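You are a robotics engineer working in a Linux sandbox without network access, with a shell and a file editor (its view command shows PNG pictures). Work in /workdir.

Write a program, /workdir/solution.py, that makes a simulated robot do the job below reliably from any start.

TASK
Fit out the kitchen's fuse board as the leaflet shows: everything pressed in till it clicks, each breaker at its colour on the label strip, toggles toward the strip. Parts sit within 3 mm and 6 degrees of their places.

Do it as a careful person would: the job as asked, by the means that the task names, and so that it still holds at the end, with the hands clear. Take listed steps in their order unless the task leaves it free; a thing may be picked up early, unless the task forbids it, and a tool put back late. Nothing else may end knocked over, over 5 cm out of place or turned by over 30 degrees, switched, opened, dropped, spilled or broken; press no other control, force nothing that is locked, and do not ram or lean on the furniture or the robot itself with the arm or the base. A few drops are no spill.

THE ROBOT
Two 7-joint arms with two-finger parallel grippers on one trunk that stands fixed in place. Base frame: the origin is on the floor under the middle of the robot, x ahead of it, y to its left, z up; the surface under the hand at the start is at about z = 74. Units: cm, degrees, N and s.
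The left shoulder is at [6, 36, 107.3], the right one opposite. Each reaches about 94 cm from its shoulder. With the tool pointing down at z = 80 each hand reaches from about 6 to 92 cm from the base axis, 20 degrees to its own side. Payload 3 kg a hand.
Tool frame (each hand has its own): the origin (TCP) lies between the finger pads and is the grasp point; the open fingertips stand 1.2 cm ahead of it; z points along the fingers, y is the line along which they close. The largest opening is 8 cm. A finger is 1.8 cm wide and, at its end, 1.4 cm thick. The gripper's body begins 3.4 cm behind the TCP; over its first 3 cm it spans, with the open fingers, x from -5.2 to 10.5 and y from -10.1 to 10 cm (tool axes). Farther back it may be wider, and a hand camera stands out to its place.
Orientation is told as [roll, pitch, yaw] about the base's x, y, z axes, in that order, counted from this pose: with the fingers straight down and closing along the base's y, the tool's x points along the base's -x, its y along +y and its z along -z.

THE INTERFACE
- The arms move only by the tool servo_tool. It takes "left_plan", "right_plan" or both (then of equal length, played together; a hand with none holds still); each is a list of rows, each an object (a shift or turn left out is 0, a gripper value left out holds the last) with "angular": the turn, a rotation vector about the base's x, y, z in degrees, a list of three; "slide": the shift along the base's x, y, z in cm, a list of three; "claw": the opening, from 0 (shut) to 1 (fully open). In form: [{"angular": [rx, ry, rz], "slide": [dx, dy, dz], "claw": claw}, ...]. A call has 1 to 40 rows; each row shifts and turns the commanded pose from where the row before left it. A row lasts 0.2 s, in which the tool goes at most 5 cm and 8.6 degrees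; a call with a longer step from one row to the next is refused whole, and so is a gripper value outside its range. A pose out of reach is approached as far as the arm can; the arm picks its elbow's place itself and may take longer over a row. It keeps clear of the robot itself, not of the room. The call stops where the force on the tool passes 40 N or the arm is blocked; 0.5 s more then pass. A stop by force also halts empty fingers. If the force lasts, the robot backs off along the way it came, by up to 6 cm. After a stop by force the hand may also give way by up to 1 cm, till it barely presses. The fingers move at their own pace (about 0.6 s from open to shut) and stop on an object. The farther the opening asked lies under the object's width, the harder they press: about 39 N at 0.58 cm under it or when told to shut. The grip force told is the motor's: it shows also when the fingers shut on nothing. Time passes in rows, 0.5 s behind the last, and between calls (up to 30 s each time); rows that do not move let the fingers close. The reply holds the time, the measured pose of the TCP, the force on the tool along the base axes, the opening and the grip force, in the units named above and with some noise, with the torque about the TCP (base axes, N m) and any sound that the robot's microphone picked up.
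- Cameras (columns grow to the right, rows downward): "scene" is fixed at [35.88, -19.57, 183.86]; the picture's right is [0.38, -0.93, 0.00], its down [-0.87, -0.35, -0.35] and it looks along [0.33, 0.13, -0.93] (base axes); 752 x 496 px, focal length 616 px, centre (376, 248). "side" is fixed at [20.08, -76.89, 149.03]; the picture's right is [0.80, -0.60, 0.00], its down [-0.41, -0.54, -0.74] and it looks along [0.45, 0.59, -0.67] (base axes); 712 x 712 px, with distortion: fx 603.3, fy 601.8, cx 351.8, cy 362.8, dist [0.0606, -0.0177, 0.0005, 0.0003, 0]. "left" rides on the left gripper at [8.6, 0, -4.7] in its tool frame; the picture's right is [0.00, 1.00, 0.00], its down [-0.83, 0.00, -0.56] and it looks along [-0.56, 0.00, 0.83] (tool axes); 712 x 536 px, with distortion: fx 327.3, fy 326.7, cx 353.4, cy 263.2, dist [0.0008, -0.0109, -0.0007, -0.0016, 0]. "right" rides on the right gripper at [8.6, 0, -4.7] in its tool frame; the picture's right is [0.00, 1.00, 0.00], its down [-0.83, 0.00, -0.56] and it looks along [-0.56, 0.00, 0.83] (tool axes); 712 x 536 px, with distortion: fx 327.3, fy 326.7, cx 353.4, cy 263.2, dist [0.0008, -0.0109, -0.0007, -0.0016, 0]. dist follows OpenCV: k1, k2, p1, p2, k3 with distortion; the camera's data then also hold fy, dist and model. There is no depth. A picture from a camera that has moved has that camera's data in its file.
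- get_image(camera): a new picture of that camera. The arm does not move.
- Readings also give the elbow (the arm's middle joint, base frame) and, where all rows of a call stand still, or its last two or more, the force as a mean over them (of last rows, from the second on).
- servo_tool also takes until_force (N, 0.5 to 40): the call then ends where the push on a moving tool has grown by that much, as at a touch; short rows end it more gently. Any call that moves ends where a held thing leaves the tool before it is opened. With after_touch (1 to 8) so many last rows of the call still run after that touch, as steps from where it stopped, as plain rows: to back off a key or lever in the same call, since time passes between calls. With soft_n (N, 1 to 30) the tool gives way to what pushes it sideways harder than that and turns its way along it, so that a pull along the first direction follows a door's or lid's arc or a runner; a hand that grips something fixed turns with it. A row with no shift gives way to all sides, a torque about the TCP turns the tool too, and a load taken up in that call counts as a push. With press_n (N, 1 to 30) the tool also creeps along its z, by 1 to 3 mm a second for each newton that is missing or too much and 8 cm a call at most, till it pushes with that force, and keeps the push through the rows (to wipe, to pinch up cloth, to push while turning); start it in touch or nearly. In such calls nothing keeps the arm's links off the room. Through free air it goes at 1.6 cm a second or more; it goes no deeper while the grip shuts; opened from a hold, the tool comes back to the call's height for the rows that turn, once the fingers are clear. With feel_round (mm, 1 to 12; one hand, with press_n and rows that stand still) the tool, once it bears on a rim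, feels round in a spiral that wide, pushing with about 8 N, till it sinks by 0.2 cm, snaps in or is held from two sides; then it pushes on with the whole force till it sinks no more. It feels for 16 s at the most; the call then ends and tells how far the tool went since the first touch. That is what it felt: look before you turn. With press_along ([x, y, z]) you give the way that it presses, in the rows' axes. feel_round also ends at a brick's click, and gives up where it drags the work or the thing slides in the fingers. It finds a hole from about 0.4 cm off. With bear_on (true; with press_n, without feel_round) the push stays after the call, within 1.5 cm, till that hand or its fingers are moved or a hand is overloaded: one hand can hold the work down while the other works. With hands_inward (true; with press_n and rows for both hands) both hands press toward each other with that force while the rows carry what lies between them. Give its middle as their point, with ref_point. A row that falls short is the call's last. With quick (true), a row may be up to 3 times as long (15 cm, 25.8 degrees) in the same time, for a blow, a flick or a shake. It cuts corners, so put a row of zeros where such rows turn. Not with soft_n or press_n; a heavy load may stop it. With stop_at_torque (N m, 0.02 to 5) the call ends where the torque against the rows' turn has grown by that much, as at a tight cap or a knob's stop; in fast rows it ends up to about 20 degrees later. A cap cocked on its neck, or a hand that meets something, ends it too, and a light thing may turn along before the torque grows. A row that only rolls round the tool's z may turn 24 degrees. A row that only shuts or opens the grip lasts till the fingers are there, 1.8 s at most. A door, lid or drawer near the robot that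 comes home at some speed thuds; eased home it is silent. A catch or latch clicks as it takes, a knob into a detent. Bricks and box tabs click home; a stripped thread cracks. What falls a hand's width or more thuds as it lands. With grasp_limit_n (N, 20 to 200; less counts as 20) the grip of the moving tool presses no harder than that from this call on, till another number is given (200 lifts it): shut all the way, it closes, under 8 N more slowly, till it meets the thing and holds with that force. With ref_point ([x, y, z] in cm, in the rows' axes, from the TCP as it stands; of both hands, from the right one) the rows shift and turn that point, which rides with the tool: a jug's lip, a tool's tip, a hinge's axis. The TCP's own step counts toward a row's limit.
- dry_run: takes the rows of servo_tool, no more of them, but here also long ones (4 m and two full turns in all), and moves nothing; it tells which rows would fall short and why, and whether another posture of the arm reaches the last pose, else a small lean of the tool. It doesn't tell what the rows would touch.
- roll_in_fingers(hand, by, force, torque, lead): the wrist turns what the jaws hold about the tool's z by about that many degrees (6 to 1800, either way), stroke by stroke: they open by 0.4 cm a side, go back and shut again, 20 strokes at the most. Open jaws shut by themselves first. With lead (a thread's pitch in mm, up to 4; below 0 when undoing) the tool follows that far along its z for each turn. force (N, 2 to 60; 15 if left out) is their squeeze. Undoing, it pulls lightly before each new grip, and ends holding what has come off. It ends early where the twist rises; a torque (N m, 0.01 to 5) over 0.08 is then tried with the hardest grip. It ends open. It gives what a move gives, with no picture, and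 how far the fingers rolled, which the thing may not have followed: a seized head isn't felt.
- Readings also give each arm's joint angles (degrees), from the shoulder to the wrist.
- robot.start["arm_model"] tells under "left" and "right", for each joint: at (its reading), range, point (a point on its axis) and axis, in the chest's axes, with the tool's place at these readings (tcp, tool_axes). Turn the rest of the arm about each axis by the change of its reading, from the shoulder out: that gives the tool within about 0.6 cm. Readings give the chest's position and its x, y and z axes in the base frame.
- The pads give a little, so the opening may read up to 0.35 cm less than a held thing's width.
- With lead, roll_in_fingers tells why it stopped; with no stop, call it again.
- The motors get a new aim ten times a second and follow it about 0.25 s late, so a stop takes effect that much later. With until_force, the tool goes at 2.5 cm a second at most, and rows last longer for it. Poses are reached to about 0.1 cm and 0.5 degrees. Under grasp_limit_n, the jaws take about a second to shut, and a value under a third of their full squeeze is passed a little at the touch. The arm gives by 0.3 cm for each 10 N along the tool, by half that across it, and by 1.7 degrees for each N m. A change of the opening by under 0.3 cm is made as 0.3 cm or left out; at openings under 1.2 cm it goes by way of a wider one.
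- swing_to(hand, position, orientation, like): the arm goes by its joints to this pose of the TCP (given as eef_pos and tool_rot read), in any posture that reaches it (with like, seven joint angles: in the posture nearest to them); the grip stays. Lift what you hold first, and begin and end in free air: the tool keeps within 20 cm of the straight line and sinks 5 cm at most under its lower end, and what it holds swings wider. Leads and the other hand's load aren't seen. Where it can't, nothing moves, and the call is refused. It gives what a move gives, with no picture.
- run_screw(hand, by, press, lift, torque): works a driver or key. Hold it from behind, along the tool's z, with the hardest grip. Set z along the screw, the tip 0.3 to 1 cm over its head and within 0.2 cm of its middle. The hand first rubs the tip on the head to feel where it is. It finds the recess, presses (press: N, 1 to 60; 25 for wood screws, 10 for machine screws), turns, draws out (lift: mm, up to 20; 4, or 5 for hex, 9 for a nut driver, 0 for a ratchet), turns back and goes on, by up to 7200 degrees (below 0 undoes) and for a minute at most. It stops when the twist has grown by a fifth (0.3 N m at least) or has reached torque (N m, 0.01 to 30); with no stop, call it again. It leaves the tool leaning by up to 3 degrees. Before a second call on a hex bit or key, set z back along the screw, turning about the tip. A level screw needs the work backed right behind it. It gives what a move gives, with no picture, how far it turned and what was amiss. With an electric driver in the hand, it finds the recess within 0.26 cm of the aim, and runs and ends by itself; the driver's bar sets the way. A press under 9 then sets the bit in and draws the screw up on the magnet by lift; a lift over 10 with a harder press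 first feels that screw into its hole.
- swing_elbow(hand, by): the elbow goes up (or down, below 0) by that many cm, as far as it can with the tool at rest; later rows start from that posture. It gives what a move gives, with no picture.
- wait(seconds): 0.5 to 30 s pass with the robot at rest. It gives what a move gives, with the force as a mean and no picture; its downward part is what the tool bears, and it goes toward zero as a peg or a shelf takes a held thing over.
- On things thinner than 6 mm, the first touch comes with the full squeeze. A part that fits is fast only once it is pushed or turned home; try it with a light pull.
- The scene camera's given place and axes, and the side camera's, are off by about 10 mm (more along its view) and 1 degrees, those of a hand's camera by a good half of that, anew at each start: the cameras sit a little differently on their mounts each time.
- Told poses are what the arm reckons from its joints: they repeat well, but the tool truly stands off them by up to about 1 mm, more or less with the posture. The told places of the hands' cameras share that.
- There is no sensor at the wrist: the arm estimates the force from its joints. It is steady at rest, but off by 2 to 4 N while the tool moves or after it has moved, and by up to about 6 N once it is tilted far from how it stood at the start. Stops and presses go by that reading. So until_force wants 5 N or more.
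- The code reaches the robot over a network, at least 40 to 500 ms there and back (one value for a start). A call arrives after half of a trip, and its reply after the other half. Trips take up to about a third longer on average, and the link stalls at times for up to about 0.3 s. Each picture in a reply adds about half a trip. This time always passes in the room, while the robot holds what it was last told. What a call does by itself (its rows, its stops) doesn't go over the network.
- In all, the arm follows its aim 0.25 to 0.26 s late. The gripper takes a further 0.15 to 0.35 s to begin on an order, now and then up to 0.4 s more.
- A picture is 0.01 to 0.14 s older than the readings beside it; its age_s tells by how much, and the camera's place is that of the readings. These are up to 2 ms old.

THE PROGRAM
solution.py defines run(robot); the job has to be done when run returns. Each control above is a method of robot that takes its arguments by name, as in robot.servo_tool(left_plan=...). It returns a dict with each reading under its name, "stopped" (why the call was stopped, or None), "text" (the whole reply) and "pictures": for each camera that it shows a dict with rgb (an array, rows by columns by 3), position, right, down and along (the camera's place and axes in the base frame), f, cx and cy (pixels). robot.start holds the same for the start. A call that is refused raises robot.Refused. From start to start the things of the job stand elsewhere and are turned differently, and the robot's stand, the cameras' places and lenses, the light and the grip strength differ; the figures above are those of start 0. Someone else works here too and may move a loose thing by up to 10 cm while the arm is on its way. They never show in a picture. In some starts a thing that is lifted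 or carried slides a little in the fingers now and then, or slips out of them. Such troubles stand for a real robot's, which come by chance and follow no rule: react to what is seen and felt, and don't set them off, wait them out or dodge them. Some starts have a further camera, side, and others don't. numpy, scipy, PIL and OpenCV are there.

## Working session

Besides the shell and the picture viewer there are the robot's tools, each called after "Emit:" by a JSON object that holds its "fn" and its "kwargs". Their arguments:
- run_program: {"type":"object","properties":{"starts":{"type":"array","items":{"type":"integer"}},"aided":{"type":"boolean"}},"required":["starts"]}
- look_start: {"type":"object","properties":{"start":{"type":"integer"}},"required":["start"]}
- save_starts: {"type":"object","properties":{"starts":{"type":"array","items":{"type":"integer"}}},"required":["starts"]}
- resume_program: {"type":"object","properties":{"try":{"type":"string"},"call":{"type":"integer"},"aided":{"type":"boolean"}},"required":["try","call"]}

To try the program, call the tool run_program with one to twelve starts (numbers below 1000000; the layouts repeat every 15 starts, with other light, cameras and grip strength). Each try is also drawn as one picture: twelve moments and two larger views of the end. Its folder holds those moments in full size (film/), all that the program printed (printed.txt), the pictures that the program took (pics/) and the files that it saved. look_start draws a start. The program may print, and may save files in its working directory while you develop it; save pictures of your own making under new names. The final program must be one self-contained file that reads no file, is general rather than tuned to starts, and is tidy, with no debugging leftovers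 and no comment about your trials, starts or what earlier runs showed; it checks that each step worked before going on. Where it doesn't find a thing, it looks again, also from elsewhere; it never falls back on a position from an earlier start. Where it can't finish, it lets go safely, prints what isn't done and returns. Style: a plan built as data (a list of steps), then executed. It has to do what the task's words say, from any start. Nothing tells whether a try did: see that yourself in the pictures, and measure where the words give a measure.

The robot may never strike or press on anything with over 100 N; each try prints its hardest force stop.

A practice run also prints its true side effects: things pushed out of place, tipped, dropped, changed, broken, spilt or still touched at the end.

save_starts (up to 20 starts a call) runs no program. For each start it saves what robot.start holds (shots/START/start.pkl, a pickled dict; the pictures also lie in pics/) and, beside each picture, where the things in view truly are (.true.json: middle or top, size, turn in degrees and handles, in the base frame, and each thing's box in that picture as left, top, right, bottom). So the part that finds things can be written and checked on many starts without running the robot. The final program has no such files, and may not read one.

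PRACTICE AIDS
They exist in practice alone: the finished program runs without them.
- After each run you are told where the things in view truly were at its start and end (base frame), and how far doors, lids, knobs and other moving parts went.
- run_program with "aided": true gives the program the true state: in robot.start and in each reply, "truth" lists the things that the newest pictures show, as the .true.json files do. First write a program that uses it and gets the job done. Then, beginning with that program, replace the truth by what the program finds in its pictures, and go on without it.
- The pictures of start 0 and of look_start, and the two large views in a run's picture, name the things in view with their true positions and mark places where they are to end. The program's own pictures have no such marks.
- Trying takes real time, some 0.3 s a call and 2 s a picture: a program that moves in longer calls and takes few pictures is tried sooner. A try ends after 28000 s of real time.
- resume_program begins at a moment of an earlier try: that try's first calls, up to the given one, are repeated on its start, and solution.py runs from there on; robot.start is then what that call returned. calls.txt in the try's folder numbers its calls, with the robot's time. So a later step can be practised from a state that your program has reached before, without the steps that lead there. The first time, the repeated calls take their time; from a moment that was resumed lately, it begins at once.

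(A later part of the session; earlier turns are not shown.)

```bash
cd /workdir; cat src/50_arm.py src/90_debug.py
```

```text
# -------------------------------------------------------------------- arms

DOWN = np.diag([-1.0, 1.0, -1.0, 1.0])
FULL_OPENING = 8.0
FULL_STRETCH = 71.8  # from the shoulder to the middle of the wrist
RESTING_JOINTS = [-38, -17, 0, 143, 0, 54, -38]
CAMERA_IN_TOOL = np.array([8.6, 0, -4.7])
GAZE_IN_TOOL = np.array([-0.44, 0, 0.9])
FOREARM = Solids.of([(-3.5, 19, -11.5, 11.5, -5, 5)])


class Trouble(Exception):
    """A step did not go as it should."""


def tool_at(position, heading=0.0, lean=(0, 0, 0)):
    """The tool pointing down, turned to a heading and then leant by a level rotation vector."""
    return frame(position, lean) @ frame(turn=np.multiply.outer(heading, UP)) @ DOWN


def tilt_of(tools):
    return np.degrees(np.arccos(np.clip(-tools[..., 2, 2], -1, 1)))


class Arm:
    """What one arm can reach, and its moves."""

    def __init__(self, robot, side):
        self.robot, self.side, self.state = robot, side, robot.start
        self.shoulder = np.add(robot.start["chest position"], robot.start["arm_model"][side]["point"][0])
        self.outward = np.sign(self.shoulder[1])
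        self.rest = tool_at(self.shoulder + (34, 27 * self.outward, -4))
        self.clicked = False

    def reading(self, name):
        return self.state[f"{self.side}_{name}"]

    @property
    def pose(self):
        turn = Rotation.from_euler("xyz", self.reading("tool_rot"), degrees=True).as_rotvec(degrees=True)
        return frame(self.reading("eef_pos"), turn) @ DOWN

    def wrist(self, tools):
        """The wrist's middle as seen from the shoulder, and the axis that it bends about."""
        along = tools[..., :3, 2]
        flange = tools[..., :3, 3] - 20.7 * along - self.shoulder
        hinge = unit(np.cross(along, flange))
        return flange - 8.8 * np.cross(hinge, along), hinge

    def stretch(self, tools):
        return np.linalg.norm(self.wrist(tools)[0], axis=-1)

    def forearm(self, tools):
        wrist, hinge = self.wrist(tools)
        poses = frame(self.shoulder + wrist)
        poses[..., :3, :3] = np.stack([-unit(wrist), hinge, np.cross(hinge, unit(wrist))], -1)
        return FOREARM.at(poses)

    def solids(self, tools, opening, closing_to):
        """The hand at each of a row of tool poses, with some room round its body, and then the forearms."""
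        hands = hand_at(tools, opening, closing_to)
        return hands.grown(np.tile(0.2 * (FINGER_SIDES == 0), len(tools))[:, None]) + self.forearm(tools)

    def aimed_at(self, target, heading, height, tilt=0):
        """The tool's pose, as far as it is in reach, that aims the camera at a point from this much higher."""
        tool = tool_at((0, 0, 0), heading) @ frame(turn=(0, tilt, 0))
        gaze = tool[:3, :3] @ GAZE_IN_TOOL
        tool[:3, 3] = target + gaze * height / gaze[2] - tool[:3, :3] @ CAMERA_IN_TOOL
        return self.drawn_in(tool, 70)

    def bearing(self, tools):
        """The tools' lean, their heading on the turn that the last joint allows, and that joint's twist."""
        along, place = tools[..., :3, 2], tools[..., :3, 3] - self.shoulder
        lean = unit(np.cross(along, UP)) * tilt_of(tools)[..., None]
        level = frame(turn=-lean) @ tools @ DOWN
        heading = np.degrees(np.arctan2(level[..., 1, 0], level[..., 0, 0]))
        azimuth = np.degrees(np.arctan2(place[..., 1], place[..., 0]))
        twist = (self.outward * (azimuth - heading) + 135) % 360 - 180
        return lean, azimuth - self.outward * (twist + 45), twist

    def strain(self, tools):
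        """How awkward each tool pose is for this arm; inf if out of its reach."""
        tilt, stretch, twist = tilt_of(tools), self.stretch(tools), self.bearing(tools)[2]
        strain = (tilt / 30) ** 2 + np.exp(1.4 * np.minimum(stretch - 70.3, 2)) + (twist / 150) ** 8
        strain += (np.maximum(50 - stretch, 0) * tilt / 150) ** 2
        return np.where((tilt < 62) & (stretch < FULL_STRETCH) & (abs(twist) < 158), strain, np.inf)

    def drawn_in(self, tools, stretch):
        """The tool poses, shifted toward the shoulder where they would stretch the arm farther than this."""
        for _ in range(6):
            excess = np.maximum(self.stretch(tools) - stretch, 0)[..., None]
            tools = frame(excess * unit((self.shoulder - tools[..., :3, 3]) * (1, 1, 0))) @ tools
        return tools

    def path(self, *waypoints):
        """Poses about a row apart through the waypoints, turning the way that the wrist can."""
        poses = [waypoints[0][None]]
        for ends in map(np.array, zip(waypoints, waypoints[1:])):
            lean, heading, _ = self.bearing(ends)
            start, end = np.c_[ends[:, :3, 3], heading, lean]
            count = max(np.linalg.norm((end - start)[:3]) / 3.5, np.linalg.norm((end - start)[3:]) / 7)
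            steps = np.linspace(start, end, int(count) + 2)[1:]
            tools = tool_at(steps[:, :3], steps[:, 3], steps[:, 4:])
            poses.append(self.drawn_in(tools, max(70.5, *self.stretch(ends))))
        return np.concatenate(poses)

    def can_follow(self, *waypoints):
        """Asks the robot whether the tool can go on from where it is through the waypoints."""
        poses = self.path(self.pose, *waypoints)
        poses = poses[np.linspace(0, len(poses) - 1, min(len(poses), 40)).round().astype(int)]
        rows = [{"slide": (b[:3, 3] - a[:3, 3]).tolist(), "angular": turn_between(a, b).tolist()}
                for a, b in zip(poses, poses[1:])]
        try:
            return "fall short" not in self.robot.dry_run(**{f"{self.side}_plan": rows})["text"]
        except self.robot.Refused:
            return False

    def play(self, rows, **options):
        """Runs the rows; returns why they were stopped, or None."""
        for first in range(0, len(rows), 40):
            try:
                self.state = self.robot.servo_tool(**{f"{self.side}_plan": rows[first:first + 40]}, **options)
            except self.robot.Refused as refusal:
                raise Trouble(f"a move was refused ({refusal})") from refusal
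            if "snap" in self.state["text"]:
                self.clicked = True
            elif "left the tool" in (self.state["stopped"] or ""):
                raise Trouble("the part left the fingers")
            if self.state["stopped"]:
                break
        return self.state["stopped"]

    def follow(self, poses, stride=4.5, **options):
        rows = []
        for a, b in zip(poses, poses[1:]):
            slide, turn = b[:3, 3] - a[:3, 3], turn_between(a, b)
            count = int(max(np.linalg.norm(slide) / stride, np.linalg.norm(turn) / 8)) + 1
            rows += [{"slide": (slide / count).tolist(), "angular": (turn / count).tolist()}] * count
        return self.play(rows + [{}], **options)

    def go(self, *waypoints, within=0.4, **options):
        """Moves through the waypoints, and on till the tool is this near the last."""
        for remaining in (waypoints, waypoints[-1:], waypoints[-1:]):
            if self.follow(self.path(self.pose, *remaining), **options):
                raise Trouble("the hand met something on its way")
            miss = np.linalg.norm(self.pose[:3, 3] - waypoints[-1][:3, 3])
            miss = max(miss, np.linalg.norm(turn_between(self.pose, waypoints[-1])) / 6)
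            if miss < within:
                return
        if miss > within + 0.3:
            raise Trouble("the arm did not get there")

    def raise_elbow(self):
        """Takes back the sideways drift of the elbow that long moves leave."""
        if abs(self.reading("joint angles")[2]) > 15:
            with suppress(self.robot.Refused):
                self.state = self.robot.swing_elbow(hand=self.side, by=20)

    def retire(self):
        """Goes out of the way, and into a plain posture."""
        if np.linalg.norm(self.pose[:3, 3] - self.rest[:3, 3]) > 2:
            self.go(raised(self.pose, max(TABLE_Z + 22 - self.pose[2, 3], 0)), self.rest, within=2)
        if abs(self.reading("joint angles")[2]) > 35:
            with suppress(self.robot.Refused):
                self.state = self.robot.swing_to(hand=self.side, position=self.rest[:3, 3].tolist(),
                                                 orientation=[0, 0, 0], like=RESTING_JOINTS)

    def lower(self, tool, stride=0.25):
        """Goes slowly down toward a pose till it touches something; returns whether it did."""
        return bool(self.follow(np.array([self.pose, tool]), stride, until_force=6))

    def lift(self):
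        """Rises clear in one row, which also takes back the give of a press."""
        self.play([{"slide": [0, 0, 4.5]}, {}])

    def feel(self):
        """Feels round, bearing lightly on a rim, till the held part sinks."""
        self.play([{}] * 3, press_n=8, press_along=[0, 0, -1], feel_round=3)

    def press(self):
        """Presses straight down with a firm grip, yielding sideways, and then harder if nothing has clicked."""
        self.open(0)
        self.play([{}] * 10, press_n=30, press_along=[0, 0, -1], soft_n=3)
        if not self.clicked:
            self.play([{"slide": [0, 0, -0.2]}] * 4 + [{}])

    def drag(self, shift):
        """Bears lightly on what is under the fingertips and draws it along."""
        count = int(np.linalg.norm(shift) / 0.3) + 1
        self.play([{}] * 3 + [{"slide": (shift / count).tolist()}] * count + [{}], press_n=8, press_along=[0, 0, -1])

    def open(self, opening):
        """Sets the fingers this far apart; 0 grips."""
        self.play([{"claw": min(opening / FULL_OPENING, 1.0)}, {}, {}])

    @property
    def holding(self):
        return self.reading("finger_force") > 10 and self.reading("opening") > 0.4

# ---- development logging only (not part of the final program)
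import pickle, time, traceback
LOG=open('log.txt','w');REC=[];NPIC=[0];CALL=[0]
np.set_printoptions(precision=2,suppress=True,linewidth=250)
def log(*a): print(*a,file=LOG,flush=True)
def P6(T): return '%s/%s'%(T[:3,3].round(2),np.degrees(Rotation.from_matrix(T[:3,:3]).as_rotvec()).round(1))
def wrap(cls,name,after,before=None):
    f=getattr(cls,name)
    def g(*a,**k):
        t=time.time();b=before(*a,**k) if before else None
        try: r=f(*a,**k)
        except Trouble as e:
            log('  !%s: %s'%(name,e));raise
        after(r,b,time.time()-t,*a,**k);return r
    setattr(cls,name,g)
class Spy:
    def __init__(s,robot): s.r=robot;s.start=robot.start;s.Refused=robot.Refused;s.pics=[]
    def servo_tool(s,**k):
        CALL[0]+=1;o=s.r.servo_tool(**k);h='left' if 'left_plan' in k else 'right'
        ex=[l for l in o['text'].split('\n') if not l.startswith(('t:','left_','right_','chest','left j','right j','truth'))]
        log('    c%d %s n%d %s'%(CALL[0],h[0],len(k[h+'_plan']),''.join('%s=%s '%(a[:5],b) for a,b in k.items() if a in('until_force','press_n','feel_round'))),o[h+'_eef_pos'],o[h+'_tool_rot'],'F',o[h+'_ft_force'],'op',o[h+'_opening'],o[h+'_finger_force'],'t',o['t'],[e[:90] for e in ex] or '')
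        return o
    def dry_run(s,**k):
        CALL[0]+=1;o=s.r.dry_run(**k)
        if 'fall short' in o['text']: log('    dry',o['text'][:260])
        return o
    def get_image(s,camera):
        CALL[0]+=1;o=s.r.get_image(camera=camera);s.truth=o.get('truth');return o
    def swing_elbow(s,**k):
        CALL[0]+=1;o=s.r.swing_elbow(**k);log('    c%d elbow'%CALL[0],k['hand'],o[k['hand']+'_joint angles'],o['stopped']);return o
    def swing_to(s,**k):
        CALL[0]+=1;o=s.r.swing_to(**k);log('    c%d swing'%CALL[0],k['hand'],o[k['hand']+'_joint angles'],o['stopped']);return o
    def __getattr__(s,n): return getattr(s.r,n)
def slim(v): return dict(call=v.call,camera=v.camera,pic=v.pic,own=vars(v.own),pose=v.pose,truth=v.truth)
_vi=View.__init__
def vi(s,camera,picture,own=NOTHING):
    _vi(s,camera,picture,own);s.call=CALL[0];s.pic={k:x for k,x in picture.items() if k!='rgb'};s.truth=getattr(SPY[0],'truth',None)
View.__init__=vi
def state(b): return dict(board=b.board,leaflet=vars(b.leaflet),table=(b.table.grid,b.table.margin(b.table.grid)+.01) if not any(r[0]=='survey' for r in REC) else None,pal=b.palettes,loose=[(p.kind,p.pose.copy()) for p in b.loose],fitted=[(p.kind,p.pose) for p in b.fitted])
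LAST=[None];SPY=[None]
wrap(Bench,'look',lambda r,b,t,*a:LAST.__setitem__(0,r))
wrap(Bench,'find_board',lambda r,b,t,s:log('board',P6(s.board),s.mounts,'t%.0f'%t))
def fp(r,b,t,s,views,kinds,untouched):
    REC.append(('survey',[slim(v) for v in views],kinds,state(s)))
    log('parts t%.0f missing'%t,r,' '.join('%s(%.1f,%.1f,%.0f q%.2f%s)'%(p.kind.split()[0][:3]+p.kind[-3],*p.centre[:2],yaw_of(p.pose),p.quality,'' if p.standing else ' z%.1f up%s'%(p.centre[2],p.pose[2,:3].round(2))) for p in s.loose))
wrap(Bench,'find_parts',fp)
CU=[None];wrap(Bench,'close_ups',lambda r,b,t,*a:CU.__setitem__(0,r))
def ins(r,b,t,s,g,ev=()):
    REC.append(('inspect',[slim(v) for v in CU[0]],g.kind,g.pose,r and r.pose,state(s)))
    c=(r or g).centre;T=[x for v in CU[0] for x in v.truth or [] if np.linalg.norm(x['centre']-c)<3]
    log('  INSPECT',g.kind,g.centre,'q%.2f'%g.quality,len(CU[0]),'->',r and '%s up%s q%.2f'%(r.centre,r.pose[2,:3],r.quality),[(x['name'],x['centre'],x.get('tilt')) for x in T[:1]])
wrap(Bench,'inspect',ins)
wrap(Fitter,'drag',lambda *a:None)
def ch(m,b,t,s,step):
    f=lambda T:'tilt%.0f head%.0f st%.1f'%(np.linalg.norm(m.arm.bearing(T)[0]),m.arm.bearing(T)[1],m.arm.stretch(T))
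    log('MOVE c%d for %s %s: %s %s %s w%.1f/%.1f %s -> %s %s cost %.1f t%.1f'%(CALL[0],step.kind,step.place,m.arm.side,m.part.kind,m.part.centre,m.width,m.opening,f(m.part.pose@m.approach),'SEAT' if m.purpose=='seat' else m.purpose+str(m.goal[:2,3])+' up%.0f'%np.degrees(np.arccos(min(1,m.goal[2,2]))),f(m.goal@m.grip),m.cost,t))
wrap(Fitter,'choose',ch)
_cp=Bench.check_place
def cp(s,arm,part):
    p0=part.pose.copy();st=state(s)
    r=_cp(s,arm,part)
    REC.append(('place',slim(LAST[0]),part.kind,p0,part.pose.copy(),st));log('  place',P6(np.linalg.inv(p0)@part.pose),'share %.2f'%SH[-1],r);return r
Bench.check_place=cp
SH=[0];_fo=fit_outline
def fit_outline(*a,**k):
    r=_fo(*a,**k);SH.append(r[1]);del SH[:-60];return r
def hb(s,arm,view,part,grip): SH.clear();REC.append(['hold',slim(view),part.kind,arm.pose,grip,None,state(s)])
def ha(r,b,t,s,arm,view,part,grip):
    REC[-1][5]=r;log('  hold',P6(grip@np.linalg.inv(r)),'share %.2f of %d'%(max(SH),len(SH)))
wrap(Bench,'check_hold',ha,hb)
def cs(r,b,t,s,view,seat,bl): REC.append(('seat',view.call,seat,r));log('  seat',(r-seat)[:3,3],turn_between(seat,r),'share %.2f'%SH[-1])
wrap(Bench,'check_seat',cs)
CUR=[None]
wrap(Fitter,'press_home',lambda *a:None,lambda s,m:CUR.__setitem__(0,m))
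wrap(Fitter,'take',lambda *a:None);wrap(Fitter,'reach',lambda *a:None);wrap(Fitter,'set_down',lambda *a:None)
def off(a): 
    m=CUR[0];T=a.pose@np.linalg.inv(m.grip);return P6(np.linalg.inv(m.goal)@T)
wrap(Arm,'press',lambda r,b,t,a,*x,**k:log('  PRESS',CUR[0].part.kind,'touch',b,'end',off(a),'click',a.clicked),lambda a,*x,**k:off(a))
wrap(Arm,'feel',lambda r,b,t,a,*x,**k:log('  FEEL',CUR[0].part.kind,'touch',b,'end',off(a)),lambda a,*x,**k:off(a))
_run=run
def run(robot):
    SPY[0]=Spy(robot);t=time.time()
    try: _run(SPY[0])
    except Exception: log(traceback.format_exc());print(traceback.format_exc()[-600:])
    finally: pickle.dump(REC,open('rec.pk','wb'));print('real %.0f s, %d calls, %d MB'%(time.time()-t,CALL[0],__import__('resource').getrusage(0).ru_maxrss/1024))
```

```bash
cd /workdir; cat src/60_grasp.py
```

```text
# --------------------------------------------------------- choosing a grip

TABLE = Solids.of([(0, 200, -200, 200, TABLE_Z - 5, TABLE_Z)])
EXTRA_MOVE = 6.0
CLEARING = 2 * EXTRA_MOVE  # the cost of putting a neighbour aside
LAST_RESORT = 10 * EXTRA_MOVE  # the cost of sliding a part about
# For a part that has fallen over: the turns that it can rest at, each with the leans from which it tips into that.
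TURNING_OVER = {"grommet": {(0, 0, 0): [(0, 20, 0)], (0, 90, 0): [(0, 102, 0)]},
                "bar": {(0, 0, 0): [(0, 15, 0), (0, -15, 0)], (0, 90, 0): [(0, 110, 0)], (0, -90, 0): [(0, -110, 0)]},
                "module": {turn: [] for turn in ((0, 0, 0), (90, 0, 0), (-90, 0, 0), (0, 90, 0), (0, -90, 0))}}


def grips_on(axis, span):
    """Tool poses that close along one axis of a box from all round it, the fingertips just inside its far faces."""
    box, closing = Solids.of(span), np.eye(3)[axis]
    start = np.eye(4)
    start[:3, 1:3] = np.c_[closing, UP if axis < 2 else (0, 1, 0)]
    start[:3, 0] = np.cross(start[:3, 1], start[:3, 2])
    tools = frame(turn=np.outer(np.arange(0, 360, 5), closing)) @ start @ np.array([[np.eye(4)], [HALF_TURN]])
    across, along = tools[..., :3, 0], tools[..., :3, 2]
    depth = box.half - 1.2 * abs(along) - 0.9 * abs(across)
    tools[..., :3, 3] = box.mid + np.sign(along) * depth * (abs(along) > 0.45)
    return tools.reshape(-1, 4, 4)


def handles_of(kind):
    """Where the pads can bear on a part, as rows of closing axis, box and how much less it is liked."""
    if kind == "grommet":
        return [(1, (-1.3, 1.3, -1.49, 1.49, 0.87, 1.45), 0.5), (1, (-0.9, 0.9, -1.49, 1.49, 0.3, 1.45), 0)]
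    if kind.endswith("bar"):
        return ([(1, (-x, x, -3.5, 3.5, z, 1.9), cost) for x, z, cost in ((1.3, 0.3, 0), (0.5, 0.3, 1), (1.3, 0.85, 2))]
                + [(0, (-0.7, 0.7, y - 1.3, y + 1.3, z, 1.9), cost + abs(y))
                   for y in (-2.5, -1.2, 0, 1.2, 2.5) for z, cost in ((0.3, 0.5), (0.85, 2))]
                + [(2, (-0.5, 0.5, -1.3, 1.3, 0, 2.5), 2)])
    side = SHAPES[kind].solids.half[0, 1]
    inner = (0.2 - side, side - 0.2)
    return ([(0, (-2.25, 2.25, -1.7, 1.1, 4.8, 6.6), 0), (0, (-2.25, 2.25, *inner, 4.8, 6.6), 0.5),
             (2, (-0.4, 1.6, *inner, 0.4, 6.6), 2)]
            + [(1, (-1.3, 1.3, -side, side, z, 6.6), cost) for z, cost in ((3.4, 0.3), (4.6, 1))]
            + [(1, (x - 1.3, x + 1.3, -side, side, 0.4, 3.4), 2) for x in (-2.3, 2.3)]
            + [(1, (x - 1.0, x + 1.0, -side, side, 2.6, 4.62), 10) for x in (-3.0, 3.0)]
            + [(2, (x - 1.0, x + 1.0, *inner, 0, 4.62), 3) for x in (-3.4, 3.4)])


class Grips:
    """The ways to hold one kind of part, as tool poses in its frame by turn and grip.

    A grommet can be held at any turn. A bar can be taken by opposite corners, or askew across
    its sides, since the closing jaws then straighten it."""

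    def __init__(self, kind):
        found = []
        for axis, span, cost in handles_of(kind):
            tools, width = grips_on(axis, span), span[2 * axis + 1] - span[2 * axis]
            gaps = hand_at(tools, width + 1.0).gaps(SHAPES[kind].solids, 1).reshape(len(tools), -1)
            clear = (gaps > np.where(FINGER_SIDES, 0.1, 0.4)).all(1)
            found += [(tool, width, cost) for tool in tools[clear]]
        found += [(frame(turn=(0, 0, turn)) @ tool, 7.05, cost + 6) for tool, width, cost in found
                  if kind.endswith("bar") and width > 6 for turn in (-15, 15)]
        tools, self.widths, costs = map(np.array, zip(*found))
        spins = np.arange(0, 360, 15 if kind == "grommet" else 360)
        self.skews = np.array((0, -15, 15, -30, 30, -45, 45) if kind.endswith("bar") else 0 * spins, float)[:, None]
        self.tools = frame(turn=spins[:, None, None] * UP) @ tools
        skews, off_centre = abs(self.skews), np.hypot(*tools[:, :2, 3].T)
        self.openings = np.minimum(self.widths + 1.6 + 3 * np.tan(np.radians(skews)), FULL_OPENING)
        self.costs = np.where(skews > np.select([self.widths > 2.8, abs(tools[:, 1, 3]) > 1.8], [0, 30], 45), np.inf,
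                              costs + 3 * (skews > 0) + (skews / 12) ** 2)
        # Pressing home wants a push through the part's middle, and the camera above the part.
        slant, by_corners = tilt_of(tools) - (20 if kind == "grommet" else 10), abs(tools[:, :3, 1]).max(1) < 0.99
        self.pressing = 10 * np.maximum(off_centre - 1, 0) + (np.maximum(slant, 0) / 4) ** 2 + 100 * by_corners

    def at(self, pose, askew=False):
        """The tool poses on a part at a pose; those askew, which come last, only if asked for."""
        skews = self.skews if askew else self.skews[self.skews[:, 0] == 0]
        tools = pose @ self.tools
        return nudged(tools, skews[..., None] * (0, 0, 0, 0, 0, 1), tools[..., :3, 3])


GRIPS = {kind: Grips(kind) for kind in SHAPES}


@dataclass
class Move:
    """One arm brings a part to a goal: to "seat" it, to "park" it on the table or to "drag" it there.

    Or it uses the part to "hook" another, the catch, which it then draws from the goal along the pull."""
    purpose: str
    arm: Arm
    part: Part
    goal: np.ndarray
    cost: float
    approach: np.ndarray
    grip: np.ndarray
    opening: float = 0.0
    width: float = 0.0
    choice: int = 0
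    catch: Part = None
    pull: np.ndarray = None

    @property
    def ends(self):
        """The tool's poses as it takes the part and as it leaves it."""
        return self.part.pose @ self.approach, self.goal @ self.grip


def by_tool(values):
    """Sums up values of an arm's solids for each of the tool poses that they stand for."""
    hands, forearms = np.split(values, [len(values) // (len(HAND) + 1) * len(HAND)])
    return hands.reshape(-1, len(HAND)).sum(1) + forearms


def crowding(body, obstacles):
    """The cost of an arm's nearness to obstacles at each tool pose; inf where they would touch."""
    gaps = body.gaps(obstacles, 0.9)
    return by_tool(np.where(gaps < 0.15, np.inf, (0.9 - gaps) ** 2))


@dataclass
class Planner:
    """Chooses the next move among the things as they stand, shunning pairs of (arm, tool pose) that failed."""
    arms: list
    table: Table
    ground: Solids
    fixed: Solids
    parts: list
    shunned: list

    def obstacles(self, part):
        return self.fixed + solids_of(other for other in self.parts if other is not part)

    def pinning(self, *parts):
        """The planner for which these parts have to stay where they are."""
        return replace(self, fixed=self.fixed + solids_of(parts), parts=[p for p in self.parts if p not in parts])

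    def rate(self, part, tools, openings, widths):
        """The cost of each of a row of tool poses for each arm, with that of clearing neighbours out of the way."""
        costs = np.array([arm.strain(tools) for arm in self.arms])
        for arm, arm_costs in zip(self.arms, costs):
            live = np.isfinite(arm_costs)
            body = arm.solids(tools[live], openings[live], widths[live])
            arm_costs[live] += np.where(by_tool(body.gaps(self.ground, 0.1) < 0.08), np.inf, crowding(body, self.fixed))
            for other in self.parts:
                if other is not part:
                    arm_costs[live] += np.minimum(crowding(body, other.solids), CLEARING)
        for arm, failed in self.shunned:
            unlike = np.linalg.norm((tools - failed)[:, :3] * (1, 1, 1, 0.1), axis=(1, 2))
            costs[self.arms.index(arm)] += EXTRA_MOVE * np.maximum(1.5 - 2 * unlike, 0)
        return costs

    def ease(self, part, pose, askew=False, wanted=True):
        """The cost of holding a part at a pose, by arm, turn and grip."""
        grips = GRIPS[part.kind]
        tools = grips.at(pose, askew)
        own, openings, widths = np.broadcast_arrays(grips.costs[:len(tools)], grips.openings[:len(tools)], grips.widths)
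        live = np.isfinite(own) & wanted & (tools[..., 2, 2] < -0.4) & (abs(tools[..., 2, 1]) < 0.7)
        costs = np.full((len(self.arms), *live.shape), np.inf, np.float32)
        costs[:, live] = self.rate(part, tools[live], openings[live], widths[live]) + own[live] / 2
        return costs

    def taking(self, part):
        return self.ease(part, part.pose, askew=True)

    def able(self, costs):
        return [arm for arm, arm_costs in zip(self.arms, costs) if arm_costs.min() <= costs.min() + EXTRA_MOVE]

    def spots(self, part, obstacles, arm_sets, count, ample=9):
        """Roomy places on the table within easy reach of one arm of each set, and what each costs."""
        points = self.table.grid[::3, ::3]
        points = points[self.table.margin(points) > 4]
        margin = self.table.margin(points)
        room = Solids.of([(0, 0, 0, 0, 0, 7)]).at(frame(points)).gaps(obstacles, ample)
        distance = np.linalg.norm(points - part.centre, axis=1)
        costs = (ample - room) ** 2 / 16 + np.maximum(ample - margin, 0) ** 2 / 8 + distance / 25
        reach = [np.min([np.hypot(*(points - arm.shoulder).T[:2]) for arm in arms], 0) for arms in arm_sets]
        merit, chosen = costs + (np.maximum(np.array(reach) - 85 + ample, 0) ** 2).sum(0) / 2, []
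        merit[room < 2] = np.inf
        for _ in range(count):
            chosen.append(merit.argmin())
            merit[np.linalg.norm(points - points[chosen[-1]], axis=1) < 4] = np.inf
        return list(zip(points[chosen], costs[chosen]))

    def stops(self, part, ends, keep_clear=NOTHING):
        """Poses on the table that suit the grips used at the ends, with the costs of leaving and of retaking there."""
        obstacles, arm_sets = self.obstacles(part) + keep_clear, [self.able(costs) for costs in ends]
        among = self.pinning(*(other for other in self.parts if other is not part))
        wanted = np.full(len(GRIPS[part.kind].widths), not part.standing)
        for costs in ends:
            wanted[np.argsort(costs.min((0, 1)))[:25]] = True
        if part.standing:
            rests, spots = {(0, 0, 0): []}, self.spots(part, obstacles, arm_sets, 10)
        else:
            rests, spots = TURNING_OVER[part.sort], self.spots(part, obstacles, arm_sets, 3)
            spots += [spot for arms in arm_sets for spot in self.spots(part, obstacles, [arms], 3, ample=13)]
        stops, yaws = [], range(0, 360, 360 if part.standing and part.kind == "grommet" else 30)
        distinct = {tuple(point): cost for point, cost in spots}
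        for (point, cost), yaw, (rest, leans) in itertools.product(distinct.items(), yaws, rests.items()):
            poses = flat(0, 0, yaw) @ frame(turn=[rest, *leans])
            poses = on_table(part.shape, frame(point - poses[:, :3, :3] @ part.shape.centre) @ poses)
            if part.shape.solids.at(poses).gaps(obstacles, 1).min() >= 1:
                resting, *leaning = (among.ease(part, pose, wanted=wanted) + cost / 2 for pose in poses)
                stops.append((poses[0], resting, resting))
                stops += [(pose, leaving + 2, resting) for pose, leaving in zip(poses[1:], leaning)]
        return stops

    def cheapest(self, part, taking, goals, seat=None):
        """The best move, given the cost of taking the part and pairs of (pose, cost of leaving it there)."""
        grips = GRIPS[part.kind]
        totals = np.array([costs.min(1) for _, costs in goals]) + taking.min(1)
        goal, arm, choice = np.unravel_index(totals.argmin(), totals.shape)
        pose, leaving = goals[goal]
        here, there = ((costs[arm, :, choice].argmin(), choice) for costs in (taking, leaving))
        return Move("seat" if pose is seat else "park", self.arms[arm], part, pose, totals.min(),
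                    np.linalg.inv(part.pose) @ grips.at(part.pose, askew=True)[here], grips.at(np.eye(4))[there],
                    grips.openings[here], grips.widths[choice], choice)

    def put_aside(self, part, taking, keep_clear=NOTHING):
        """The move that brings a part to a roomy place on the table."""
        goals = [(pose, leaving) for pose, leaving, _ in self.stops(part, [taking], keep_clear)]
        return self.cheapest(part, taking, goals or [(part.pose, taking[:, :1] + np.inf)])

    def refuge(self, move):
        """The move that puts down a part which is held and cannot go on."""
        holding = np.full((len(self.arms), *GRIPS[move.part.kind].costs.shape), np.inf)
        holding[self.arms.index(move.arm), 0, move.choice] = 0
        return self.put_aside(move.part, holding)

    def detour(self, part, taking, seating, seat):
        """The first move of the easiest way to a seat by stops on the table."""
        goals, stops = [(seat, seating)], self.stops(part, [taking, seating])
        for _ in range(4):
            onward = np.min([costs.min(1) for _, costs in goals], 0)
            goals[1:] = [(pose, leaving + (retaking.min(1) + onward).min() + EXTRA_MOVE)
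                         for pose, leaving, retaking in stops]
        return self.cheapest(part, taking, goals, seat)

    def hardship(self, part, pose):
        """How few and how awkward the ways are to take a part at a pose, and how far out it lies."""
        distance = min(np.hypot(*(apply(pose, part.shape.centre) - arm.shoulder)[:2]) for arm in self.arms)
        return 3 * max(distance - 86, 0) - 3 * np.log(np.exp(-self.ease(part, pose, askew=True) / 3.0).sum() + 1e-30)

    def prospect(self, part, way, limit):
        """The hardship after a part has slid through these poses; inf if it can't, or gains nothing on the limit."""
        free = part.shape.solids.grown(-0.2).at(way).gaps(self.obstacles(part), 0).min() >= 0
        if free and self.table.margin(apply(way[-1], part.shape.centre)) > 4:
            hardship = self.hardship(part, way[-1])
            if hardship < limit - 1:
                return hardship
        return np.inf

    def drags(self, part):
        """Moves that slide a part, under the shut fingertips, to where it is easier to take."""
        tops = apply(part.pose, part.shape.skin[:, 0])
        slimness = np.ptp(tops[:, 2]) / np.ptp(part.shape.hull, axis=0)
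        tops = tops[tops[:, 2] > tops[:, 2].max() - 0.1]
        tops = np.r_[tops[::len(tops) // 12 + 1], [tops.mean(0)]][:, None, None]
        tilts = np.arange(-45, 46, 15)[:, None, None]
        tools = tool_at((0, 0, 0), np.arange(0, 360, 15)) @ frame(turn=tilts * (0, 1, 0))
        tips = (tools[..., :3, :3] @ (np.sign(tilts) * (-0.9, 0, 0) + (0, 0, 1.2))[..., None])[..., 0]
        tools = (frame(tops - tips) @ tools).reshape(-1, 4, 4)
        shut, now = np.zeros(len(tools)), self.hardship(part, part.pose)
        touching = self.rate(part, tools, shut, shut) + np.linalg.norm((tools[:, :3, 3] - part.centre)[:, :2], axis=1)
        if touching.min() == np.inf:
            return
        for length, angle in itertools.product((2.5, 5, 7.5), np.radians(np.arange(0, 360, 15))):
            ahead = np.array([np.cos(angle), np.sin(angle), 0])
            way = frame(np.linspace(0.5, length, 10)[:, None] * ahead)
            then = self.prospect(part, way @ part.pose, now)
            if then < np.inf:
                tipping = max((slimness * abs(ahead @ part.pose[:3, :3])).max() - 0.6, 0)
                costs = touching + self.rate(part, way[-1] @ tools, shut, shut) / 2 + then + length / 2 + 40 * tipping
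                arm, touch = np.unravel_index(costs.argmin(), costs.shape)
                grip, cost = np.linalg.inv(part.pose) @ tools[touch], costs.min() + LAST_RESORT
                yield Move("drag", self.arms[arm], part, way[-1] @ part.pose, cost, grip, grip)

    def hooks(self, catch, module):
        """Moves that lay a module's notch over a part which is beyond the fingers, and draw that in."""
        others = self.pinning(*(part for part in self.parts if part not in (catch, module)))
        taking, now = self.pinning(catch).taking(module), self.hardship(catch, catch.pose)
        for yaw, end, length in itertools.product(range(0, 360, 15), (-1, 1), (4.5, 7.5)):
            turned = flat(*catch.centre[:2], yaw, 0)
            along, across, heights = apply(np.linalg.inv(turned) @ catch.pose, catch.shape.hull).T
            under = abs(across) < module.shape.solids.half[0, 1] + 0.3
            top = heights[under].max()
            crest = end * along[under & (heights > top - NOTCH_Z - 0.2)]
            start = turned @ frame((end * (crest.max() + 0.3 - NOTCH_X), 0, top - NOTCH_Z))
            way = frame(np.linspace(0, length, 10)[:, None] * -end * turned[:3, 0])
            free = module.shape.solids.at(way @ start).gaps(others.fixed, 0.5).min() >= 0.5
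            if free and np.ptp(crest) < 2 * NOTCH_X - 0.5:
                costs = others.ease(module, start) + others.ease(module, way[-1] @ start) / 2
                costs += self.prospect(catch, way @ catch.pose, now) + LAST_RESORT
                move = self.cheapest(module, taking, [(start, costs)])
                yield replace(move, purpose="hook", catch=catch, pull=way[-1])

    def easiest(self, parts, seat):
        """The first move of the easiest way to bring one of these parts to a seat, if its neighbours gave way."""
        ways = [(part, self.taking(part), 1.5 * self.ease(part, seat) + GRIPS[part.kind].pressing) for part in parts]
        moves = [self.cheapest(part, taking, [(seat, seating)], seat) for part, taking, seating in ways]
        for part, taking, seating in sorted(ways, key=lambda way: way[1].min()):
            if min(move.cost for move in moves) > max(2 * EXTRA_MOVE, taking.min()):
                moves.append(self.detour(part, taking, seating, seat))
        if min(move.cost for move in moves) > 12 * EXTRA_MOVE:
            moves += [move for part in parts for move in self.drags(part)]
        if min(move.cost for move in moves) == np.inf:
            modules = [part for part in self.parts if part.sort == "module" and part.standing and part not in parts]
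            for part in parts:
                modules.sort(key=lambda module: np.linalg.norm(module.centre - part.centre))
                moves += [move for module in modules[:3] for move in self.hooks(part, module)]
        return min(moves, key=lambda move: move.cost)

    def first_of(self, choose, keep_clear=NOTHING):
        """The move that choose(planner) gives, or one that takes a neighbour out of its way; None if there is none."""
        move = choose(self)
        if not np.isfinite(move.cost):
            return None
        body = move.arm.solids(np.array(move.ends), move.opening, move.width)
        blockers = [p for p in self.parts if p is not move.part and crowding(body, p.solids).max() >= CLEARING]
        if not blockers:
            return move
        blocker = min(blockers, key=lambda part: self.pinning(move.part).taking(part).min())
        zone = keep_clear + body.grown(1.0)
        return (self.pinning(move.part).first_of(lambda rest: rest.put_aside(blocker, rest.taking(blocker), zone), zone)
                or self.pinning(blocker).first_of(choose, keep_clear))

    def next_move(self, kind, seat):
        """The next move toward seating a part of this kind, or None. One that fell on the board goes first."""
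        parts = [part for part in self.parts if part.kind == kind]
        parts = [part for part in parts if part.height > 1] or parts
        return self.first_of(lambda rest: rest.easiest([part for part in parts if part in rest.parts], seat))
```

```bash
cd /workdir; cat src/70_bench.py
```

```text
# ------------------------------------------------- what stands where, as seen

# Where each hand looks from: its aim's distance to its own side of the board, heading inward, height and tilt.
TOUR = ((33, -90, 32, 0), (33, 0, 32, 0), (33, 90, 32, 0),
        (4, 70, 26, 0), (0, 0, 26, 0), (0, -90, 26, 0), (0, -170, 26, 20))
BELOW_THE_TOP = Solids.of([(-1e3, 1e3, -1e3, 1e3, 0, TABLE_Z - 1)])
TALLEST_PART = Solids.of([(0, 200, -200, 200, TABLE_Z - 5, TABLE_Z + 7.3)])
# How a held part may have moved: across the pads, downward and swung about them. The slightest come first.
SLIDES = sorted(itertools.product((0, -0.7, 0.7), (0, -0.4, 0.4, 0.8, 1.2, 1.6), (0, -12, 12)),
                key=lambda slide: np.linalg.norm(np.divide(slide, (0.5, 1, 8))))


class Bench:
    """The board, the leaflet and the parts, kept up to date from the cameras."""

    def __init__(self, robot):
        self.robot, self.rng = robot, np.random.default_rng(0)
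        self.arms = [Arm(robot, side) for side in ("right", "left")]
        self.board, self.table, self.leaflet = None, None, NOTHING
        self.mounts, self.palettes = {}, {}
        self.loose, self.fitted = [], []

    @property
    def ground(self):
        return TABLE + BOARD.solids[:1].at(self.board)

    @property
    def fixed(self):
        return BOARD.solids[1:].at(self.board) + self.leaflet + solids_of(self.fitted)

    def things(self, *without):
        return self.fixed + solids_of(part for part in self.loose if part not in without)

    def make_room_for(self, arm):
        for other in self.arms:
            if other is not arm:
                other.retire()

    def look(self, arm):
        picture = self.robot.get_image(camera=arm.side)["pictures"][arm.side]
        view = View(arm.side, picture, hand_at(arm.pose, arm.reading("opening") + 0.6)[:6].grown(0.2))
        view.correct(self.mounts.get(arm.side, np.zeros(6)))
        return view

    def travel(self, arm, tool, carried=None, grip=None):
        """Brings the tool above a pose, at the least height that clears everything on the way."""
        obstacles = self.things(carried) + (TABLE if carried else TALLEST_PART)
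        for height in np.arange(tool[2, 3] + 3, TABLE_Z + 36, 0.7):
            waypoints = raised(arm.pose, max(height - arm.pose[2, 3], 0)), raised(tool, height - tool[2, 3])
            path = arm.path(*waypoints)
            moving = hand_at(path, FULL_OPENING, 0) + arm.forearm(path)
            if carried:
                moving += carried.shape.solids.grown(0.6).at(path @ np.linalg.inv(grip))
            if moving.gaps(obstacles, 1).min() >= 1:
                arm.go(*waypoints)
                return arm.raise_elbow()
        raise Trouble("there is no clear way")

    def look_from(self, arm, target, heading, height, tilt=0):
        """Takes a picture from high up, with the camera aimed at a point of the table."""
        tool = arm.aimed_at((*target[:2], TABLE_Z + 1), heading, height, tilt)
        self.make_room_for(arm)
        if arm.follow(arm.path(arm.pose, raised(arm.pose, max(tool[2, 3] - arm.pose[2, 3], 0)), tool)):
            raise Trouble("the hand met something on its way")
        arm.raise_elbow()
        return self.look(arm)

    def tour(self, turn=0):
        """Pictures of the board and of both its sides, from all round."""
        views = []
        for arm in self.arms:
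            arm.open(FULL_OPENING)
            for aside, heading, height, tilt in TOUR:
                target = apply(self.board, (0, arm.outward * aside, 0))
                views.append(self.look_from(arm, target, arm.outward * (heading + turn), height, tilt))
        return views

    def close_ups(self, point):
        """Pictures of a point from near by, from as many sides as the nearer arm can get to."""
        arm, views = min(self.arms, key=lambda arm: np.linalg.norm(point - arm.shoulder)), []
        azimuth = np.degrees(np.arctan2(*(point - arm.shoulder)[1::-1]))
        self.make_room_for(arm)
        for turn in (180, 90, 0, -90):
            with suppress(Trouble):
                self.travel(arm, raised(arm.aimed_at(point, azimuth - arm.outward * turn, 13), -3))
                views.append(self.look(arm))
        return views

    def overviews(self):
        """Pictures that may show the whole board: from the fixed cameras, then from each hand."""
        self.make_room_for(None)
        for camera in ("scene", "side"):
            if camera in self.robot.start["pictures"]:
                yield View(camera, self.robot.get_image(camera=camera)["pictures"][camera])
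        for arm in self.arms:
            yield self.look_from(arm, (arm.shoulder[0] + 68, 12 * arm.outward), 0, 45)

    def place_board(self, views):
        """Places the board and calibrates the hands' cameras on it; returns whether both saw it well."""
        sightings = {}
        for within in (4.8, 0):
            for view in sorted(views, key=lambda view: np.linalg.norm(view.eye - self.board[:3, 3])):
                seen = sight_board(view, self.board, min(within, 1.2) if view.camera in self.mounts else within)
                if seen is not None:
                    sightings[view] = seen
                    self.board, self.mounts = calibrate(sightings)
                    for other in views:
                        other.correct(self.mounts.get(other.camera, np.zeros(6)))
        return all(sum(view.camera == arm.side for view in sightings) >= 3 for arm in self.arms)

    def find_board(self):
        """Seeks the board from afar and then looks at it from all round. Returns the pictures taken."""
        for overview in self.overviews():
            self.board, self.mounts = match_board(overview), {}
            if self.board is not None:
                views = self.tour()
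                if self.place_board(views):
                    return views
        raise Trouble("the board was not found")

    def evidence(self, views, parts=()):
        """The pictures, with the fixed things and these loose parts accounted for."""
        evidence = [Evidence(view, self.palettes[view.camera]) for view in views]
        for seen in evidence:
            if self.table:
                seen.explain(self.table.top, [WOOD])
                seen.explain(BELOW_THE_TOP)
            seen.explain(BOARD.solids.at(self.board), BOARD.materials)
            seen.explain(BOARD_MARKINGS.at(self.board) + self.leaflet)
            for part in (*self.fitted, *parts):
                seen.explain(part.solids, part.shape.materials)
        return evidence

    def learn_room(self, views):
        """Finds the colours, the leaflet and the table in the first pictures."""
        self.palettes = {arm.side: learn_palette([view for view in views if view.camera == arm.side], self.board)
                         for arm in self.arms}
        self.leaflet = find_leaflet(self.evidence(views), self.board, self.rng).grown(0.25)
        self.table = find_table(self.evidence(views), self.board)

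    def read_labels(self, views):
        """The labels of the strip, read again from near by if need be."""
        labels = read_strip(self.evidence(views), self.board)
        if not labels:
            views = [view for y in (-8, 8) for view in self.close_ups(apply(self.board, (STRIP_X, y, RIM)))]
            labels = views and read_strip(self.evidence(views), self.board)
        if not labels:
            raise Trouble("the label strip could not be read")
        return labels

    def find_standing(self, kind, evidence):
        """The best match for a part that stands on the table."""
        blockers = self.things().grown(0.1)
        places = likely_places(kind, evidence, self.table.grid[None] + SHAPES[kind].anchor[2] * UP, 3)
        return max((fit_standing(kind, place, evidence, blockers, self.rng) for place in places),
                   key=lambda part: part.quality, default=None)

    def find_anyhow(self, kind, evidence):
        """Seeks a part that may lie anyhow, and looks closely at the likeliest places till it is found."""
        grid, blockers = self.table.grid, self.things().grown(0.1)
        relief = Relief(grid, self.ground + self.things())
        points = grid + (relief.under(grid) - TABLE_Z + np.arange(0.8, 6, 1.2)[:, None, None])[..., None] * UP
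        guesses = [fit_anyhow(kind, place, evidence, blockers, self.rng, relief)
                   for place in likely_places(kind, evidence, points, 6)]
        if all(guess.quality < 0.6 for guess in guesses):
            guesses.append(comb_board(kind, self.board, evidence, blockers, self.rng, relief))
        guesses.sort(key=lambda guess: -guess.quality)
        return next(filter(None, (self.inspect(guess, evidence) for guess in guesses[:3])), None)

    def inspect(self, guess, evidence=()):
        """The part as close-ups show it, lying anyhow near where it is thought to be; None if they don't."""
        evidence = [*self.evidence(self.close_ups(guess.centre), self.loose), *evidence]
        if not evidence:
            return None
        blockers, relief = self.things().grown(0.1), Relief(self.table.grid, self.ground + self.things())
        part = fit_anyhow(guess.kind, apply(guess.pose, guess.shape.anchor), evidence, blockers, self.rng, relief)
        same = settle(guess, best_views(evidence, guess.centre), blockers, FREE_SPREAD / 2)
        part = same if 0.85 * same.quality > part.quality else part
        return part if part.quality > (0.18 if part.sort == "module" else 0.4) else None

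    def find_again(self, part, guess):
        """Sees how a part has come to lie that was pushed or tipped into about this pose."""
        self.loose.remove(part)
        found = self.inspect(Part(part.kind, guess))
        self.loose.append(found or part)
        if not found:
            raise Trouble(f"the {part.kind} is not where it was left")

    def find_parts(self, views, kinds, untouched):
        """Confirms the standing parts and seeks the rest, the most colourful first. Returns the kinds not found."""
        evidence, known, self.loose = self.evidence(views), self.loose, []
        missing = sorted(kinds, key=lambda kind: (kind == "white module", kind in ("black module", "grommet")))

        def accept(part, enough):
            if part and part.quality > enough and part.kind in missing:
                missing.remove(part.kind)
                self.loose.append(part)
                for seen in evidence:
                    seen.explain(part.solids, part.shape.materials)

        for part in known:
            if part.standing:
                blockers = (self.fixed + solids_of(other for other in known if other is not part)).grown(0.1)
                accept(settle(part, best_views(evidence, part.centre), blockers, (0.3, 0.3, 0, 0, 0, 5)), 0.35)
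        for kind in list(missing) if untouched else []:
            accept(self.find_standing(kind, evidence), 0.35)
        for kind in list(missing):
            accept(self.find_anyhow(kind, evidence), 0)
        return missing

    def survey(self, kinds, first_views=None):
        """Finds the loose parts, looking again from other sides for any that is missing."""
        views = first_views or self.tour()
        if self.find_parts(views, kinds, untouched=bool(first_views)):
            self.find_parts(views + self.tour(turn=-30), kinds, untouched=False)

    def check_place(self, arm, part):
        """Refines where a part is by a look from just above it; returns whether it was seen there."""
        view, blockers, fits = self.look(arm), self.things(part), []
        spread = (0.4, 0.4, 0, 0, 0, 4) if part.level else (0.25, 0.25, 0.25, 3, 3, 3)
        for shift in sorted(itertools.product((0, -0.7, 0.7), (0, -0.7, 0.7), [0]), key=np.linalg.norm):
            start = frame(shift) @ part.pose
            fits.append(refine(part.shape, start, [view], blockers, spread, (0.5, 0.35, 0.25, 0.15, 0.15)))
            if fits[-1][1] > 0.7:
                break
        pose, share = max(fits, key=lambda fit: fit[1])
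        if share < 0.58:
            return False
        reverse = part.has_toggle and toggle_lead(Part(part.kind, pose), [view], blockers) < -0.15
        part.pose = pose @ HALF_TURN if reverse else pose
        return True

    def check_hold(self, arm, view, part, grip):
        """The grip on a held part as the picture shows it. It takes a clearly better fit to believe in a slide."""
        tool, fits, wide = arm.pose, [], (0.35, 0.25, 0.15, 0.1, 0.1)
        for (shift, drop, swing), reaches in [((0, 0, 0), (0.12, 0.1, 0.1))] + [(slide, wide) for slide in SLIDES]:
            start = frame((shift, 0, 0) - drop * tool[2, :3] * (1, 0, 1), (0, swing, 0)) @ np.linalg.inv(grip)
            values, share = fit_outline(part.shape, [view], lambda v: tool @ frame(v[:3], v[3:]) @ start,
                                        (0.25, 0.05, 0.25, 0.7, 3, 0.7), reaches)
            held = frame(values[:3], values[3:]) @ start
            change = np.linalg.norm((held @ grip)[:3, 3]) + np.linalg.norm(turn_between(np.eye(4), held @ grip)) / 12
            fits.append((share - 0.04 * change - 0.16 * (change > 0.3), share, held))
            if len(fits) > 1 and max(fit[0] for fit in fits) > 0.76:
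                break
        _, share, held = max(fits, key=lambda fit: fit[0])
        if share < 0.5:
            raise Trouble(f"the {part.kind} is not held as it was taken")
        return np.linalg.inv(held)

    def check_seat(self, view, seat, blockers):
        """The seat as this picture shows the board around it."""
        values, _ = fit_outline(BOARD, [view], lambda v: nudged(self.board, v, seat[:3, 3]),
                                (0.1, 0.1, 0.04, 0.1, 0.1, 0.15), (0.3, 0.2, 0.15, 0.1), blockers)
        return nudged(seat, values)
```

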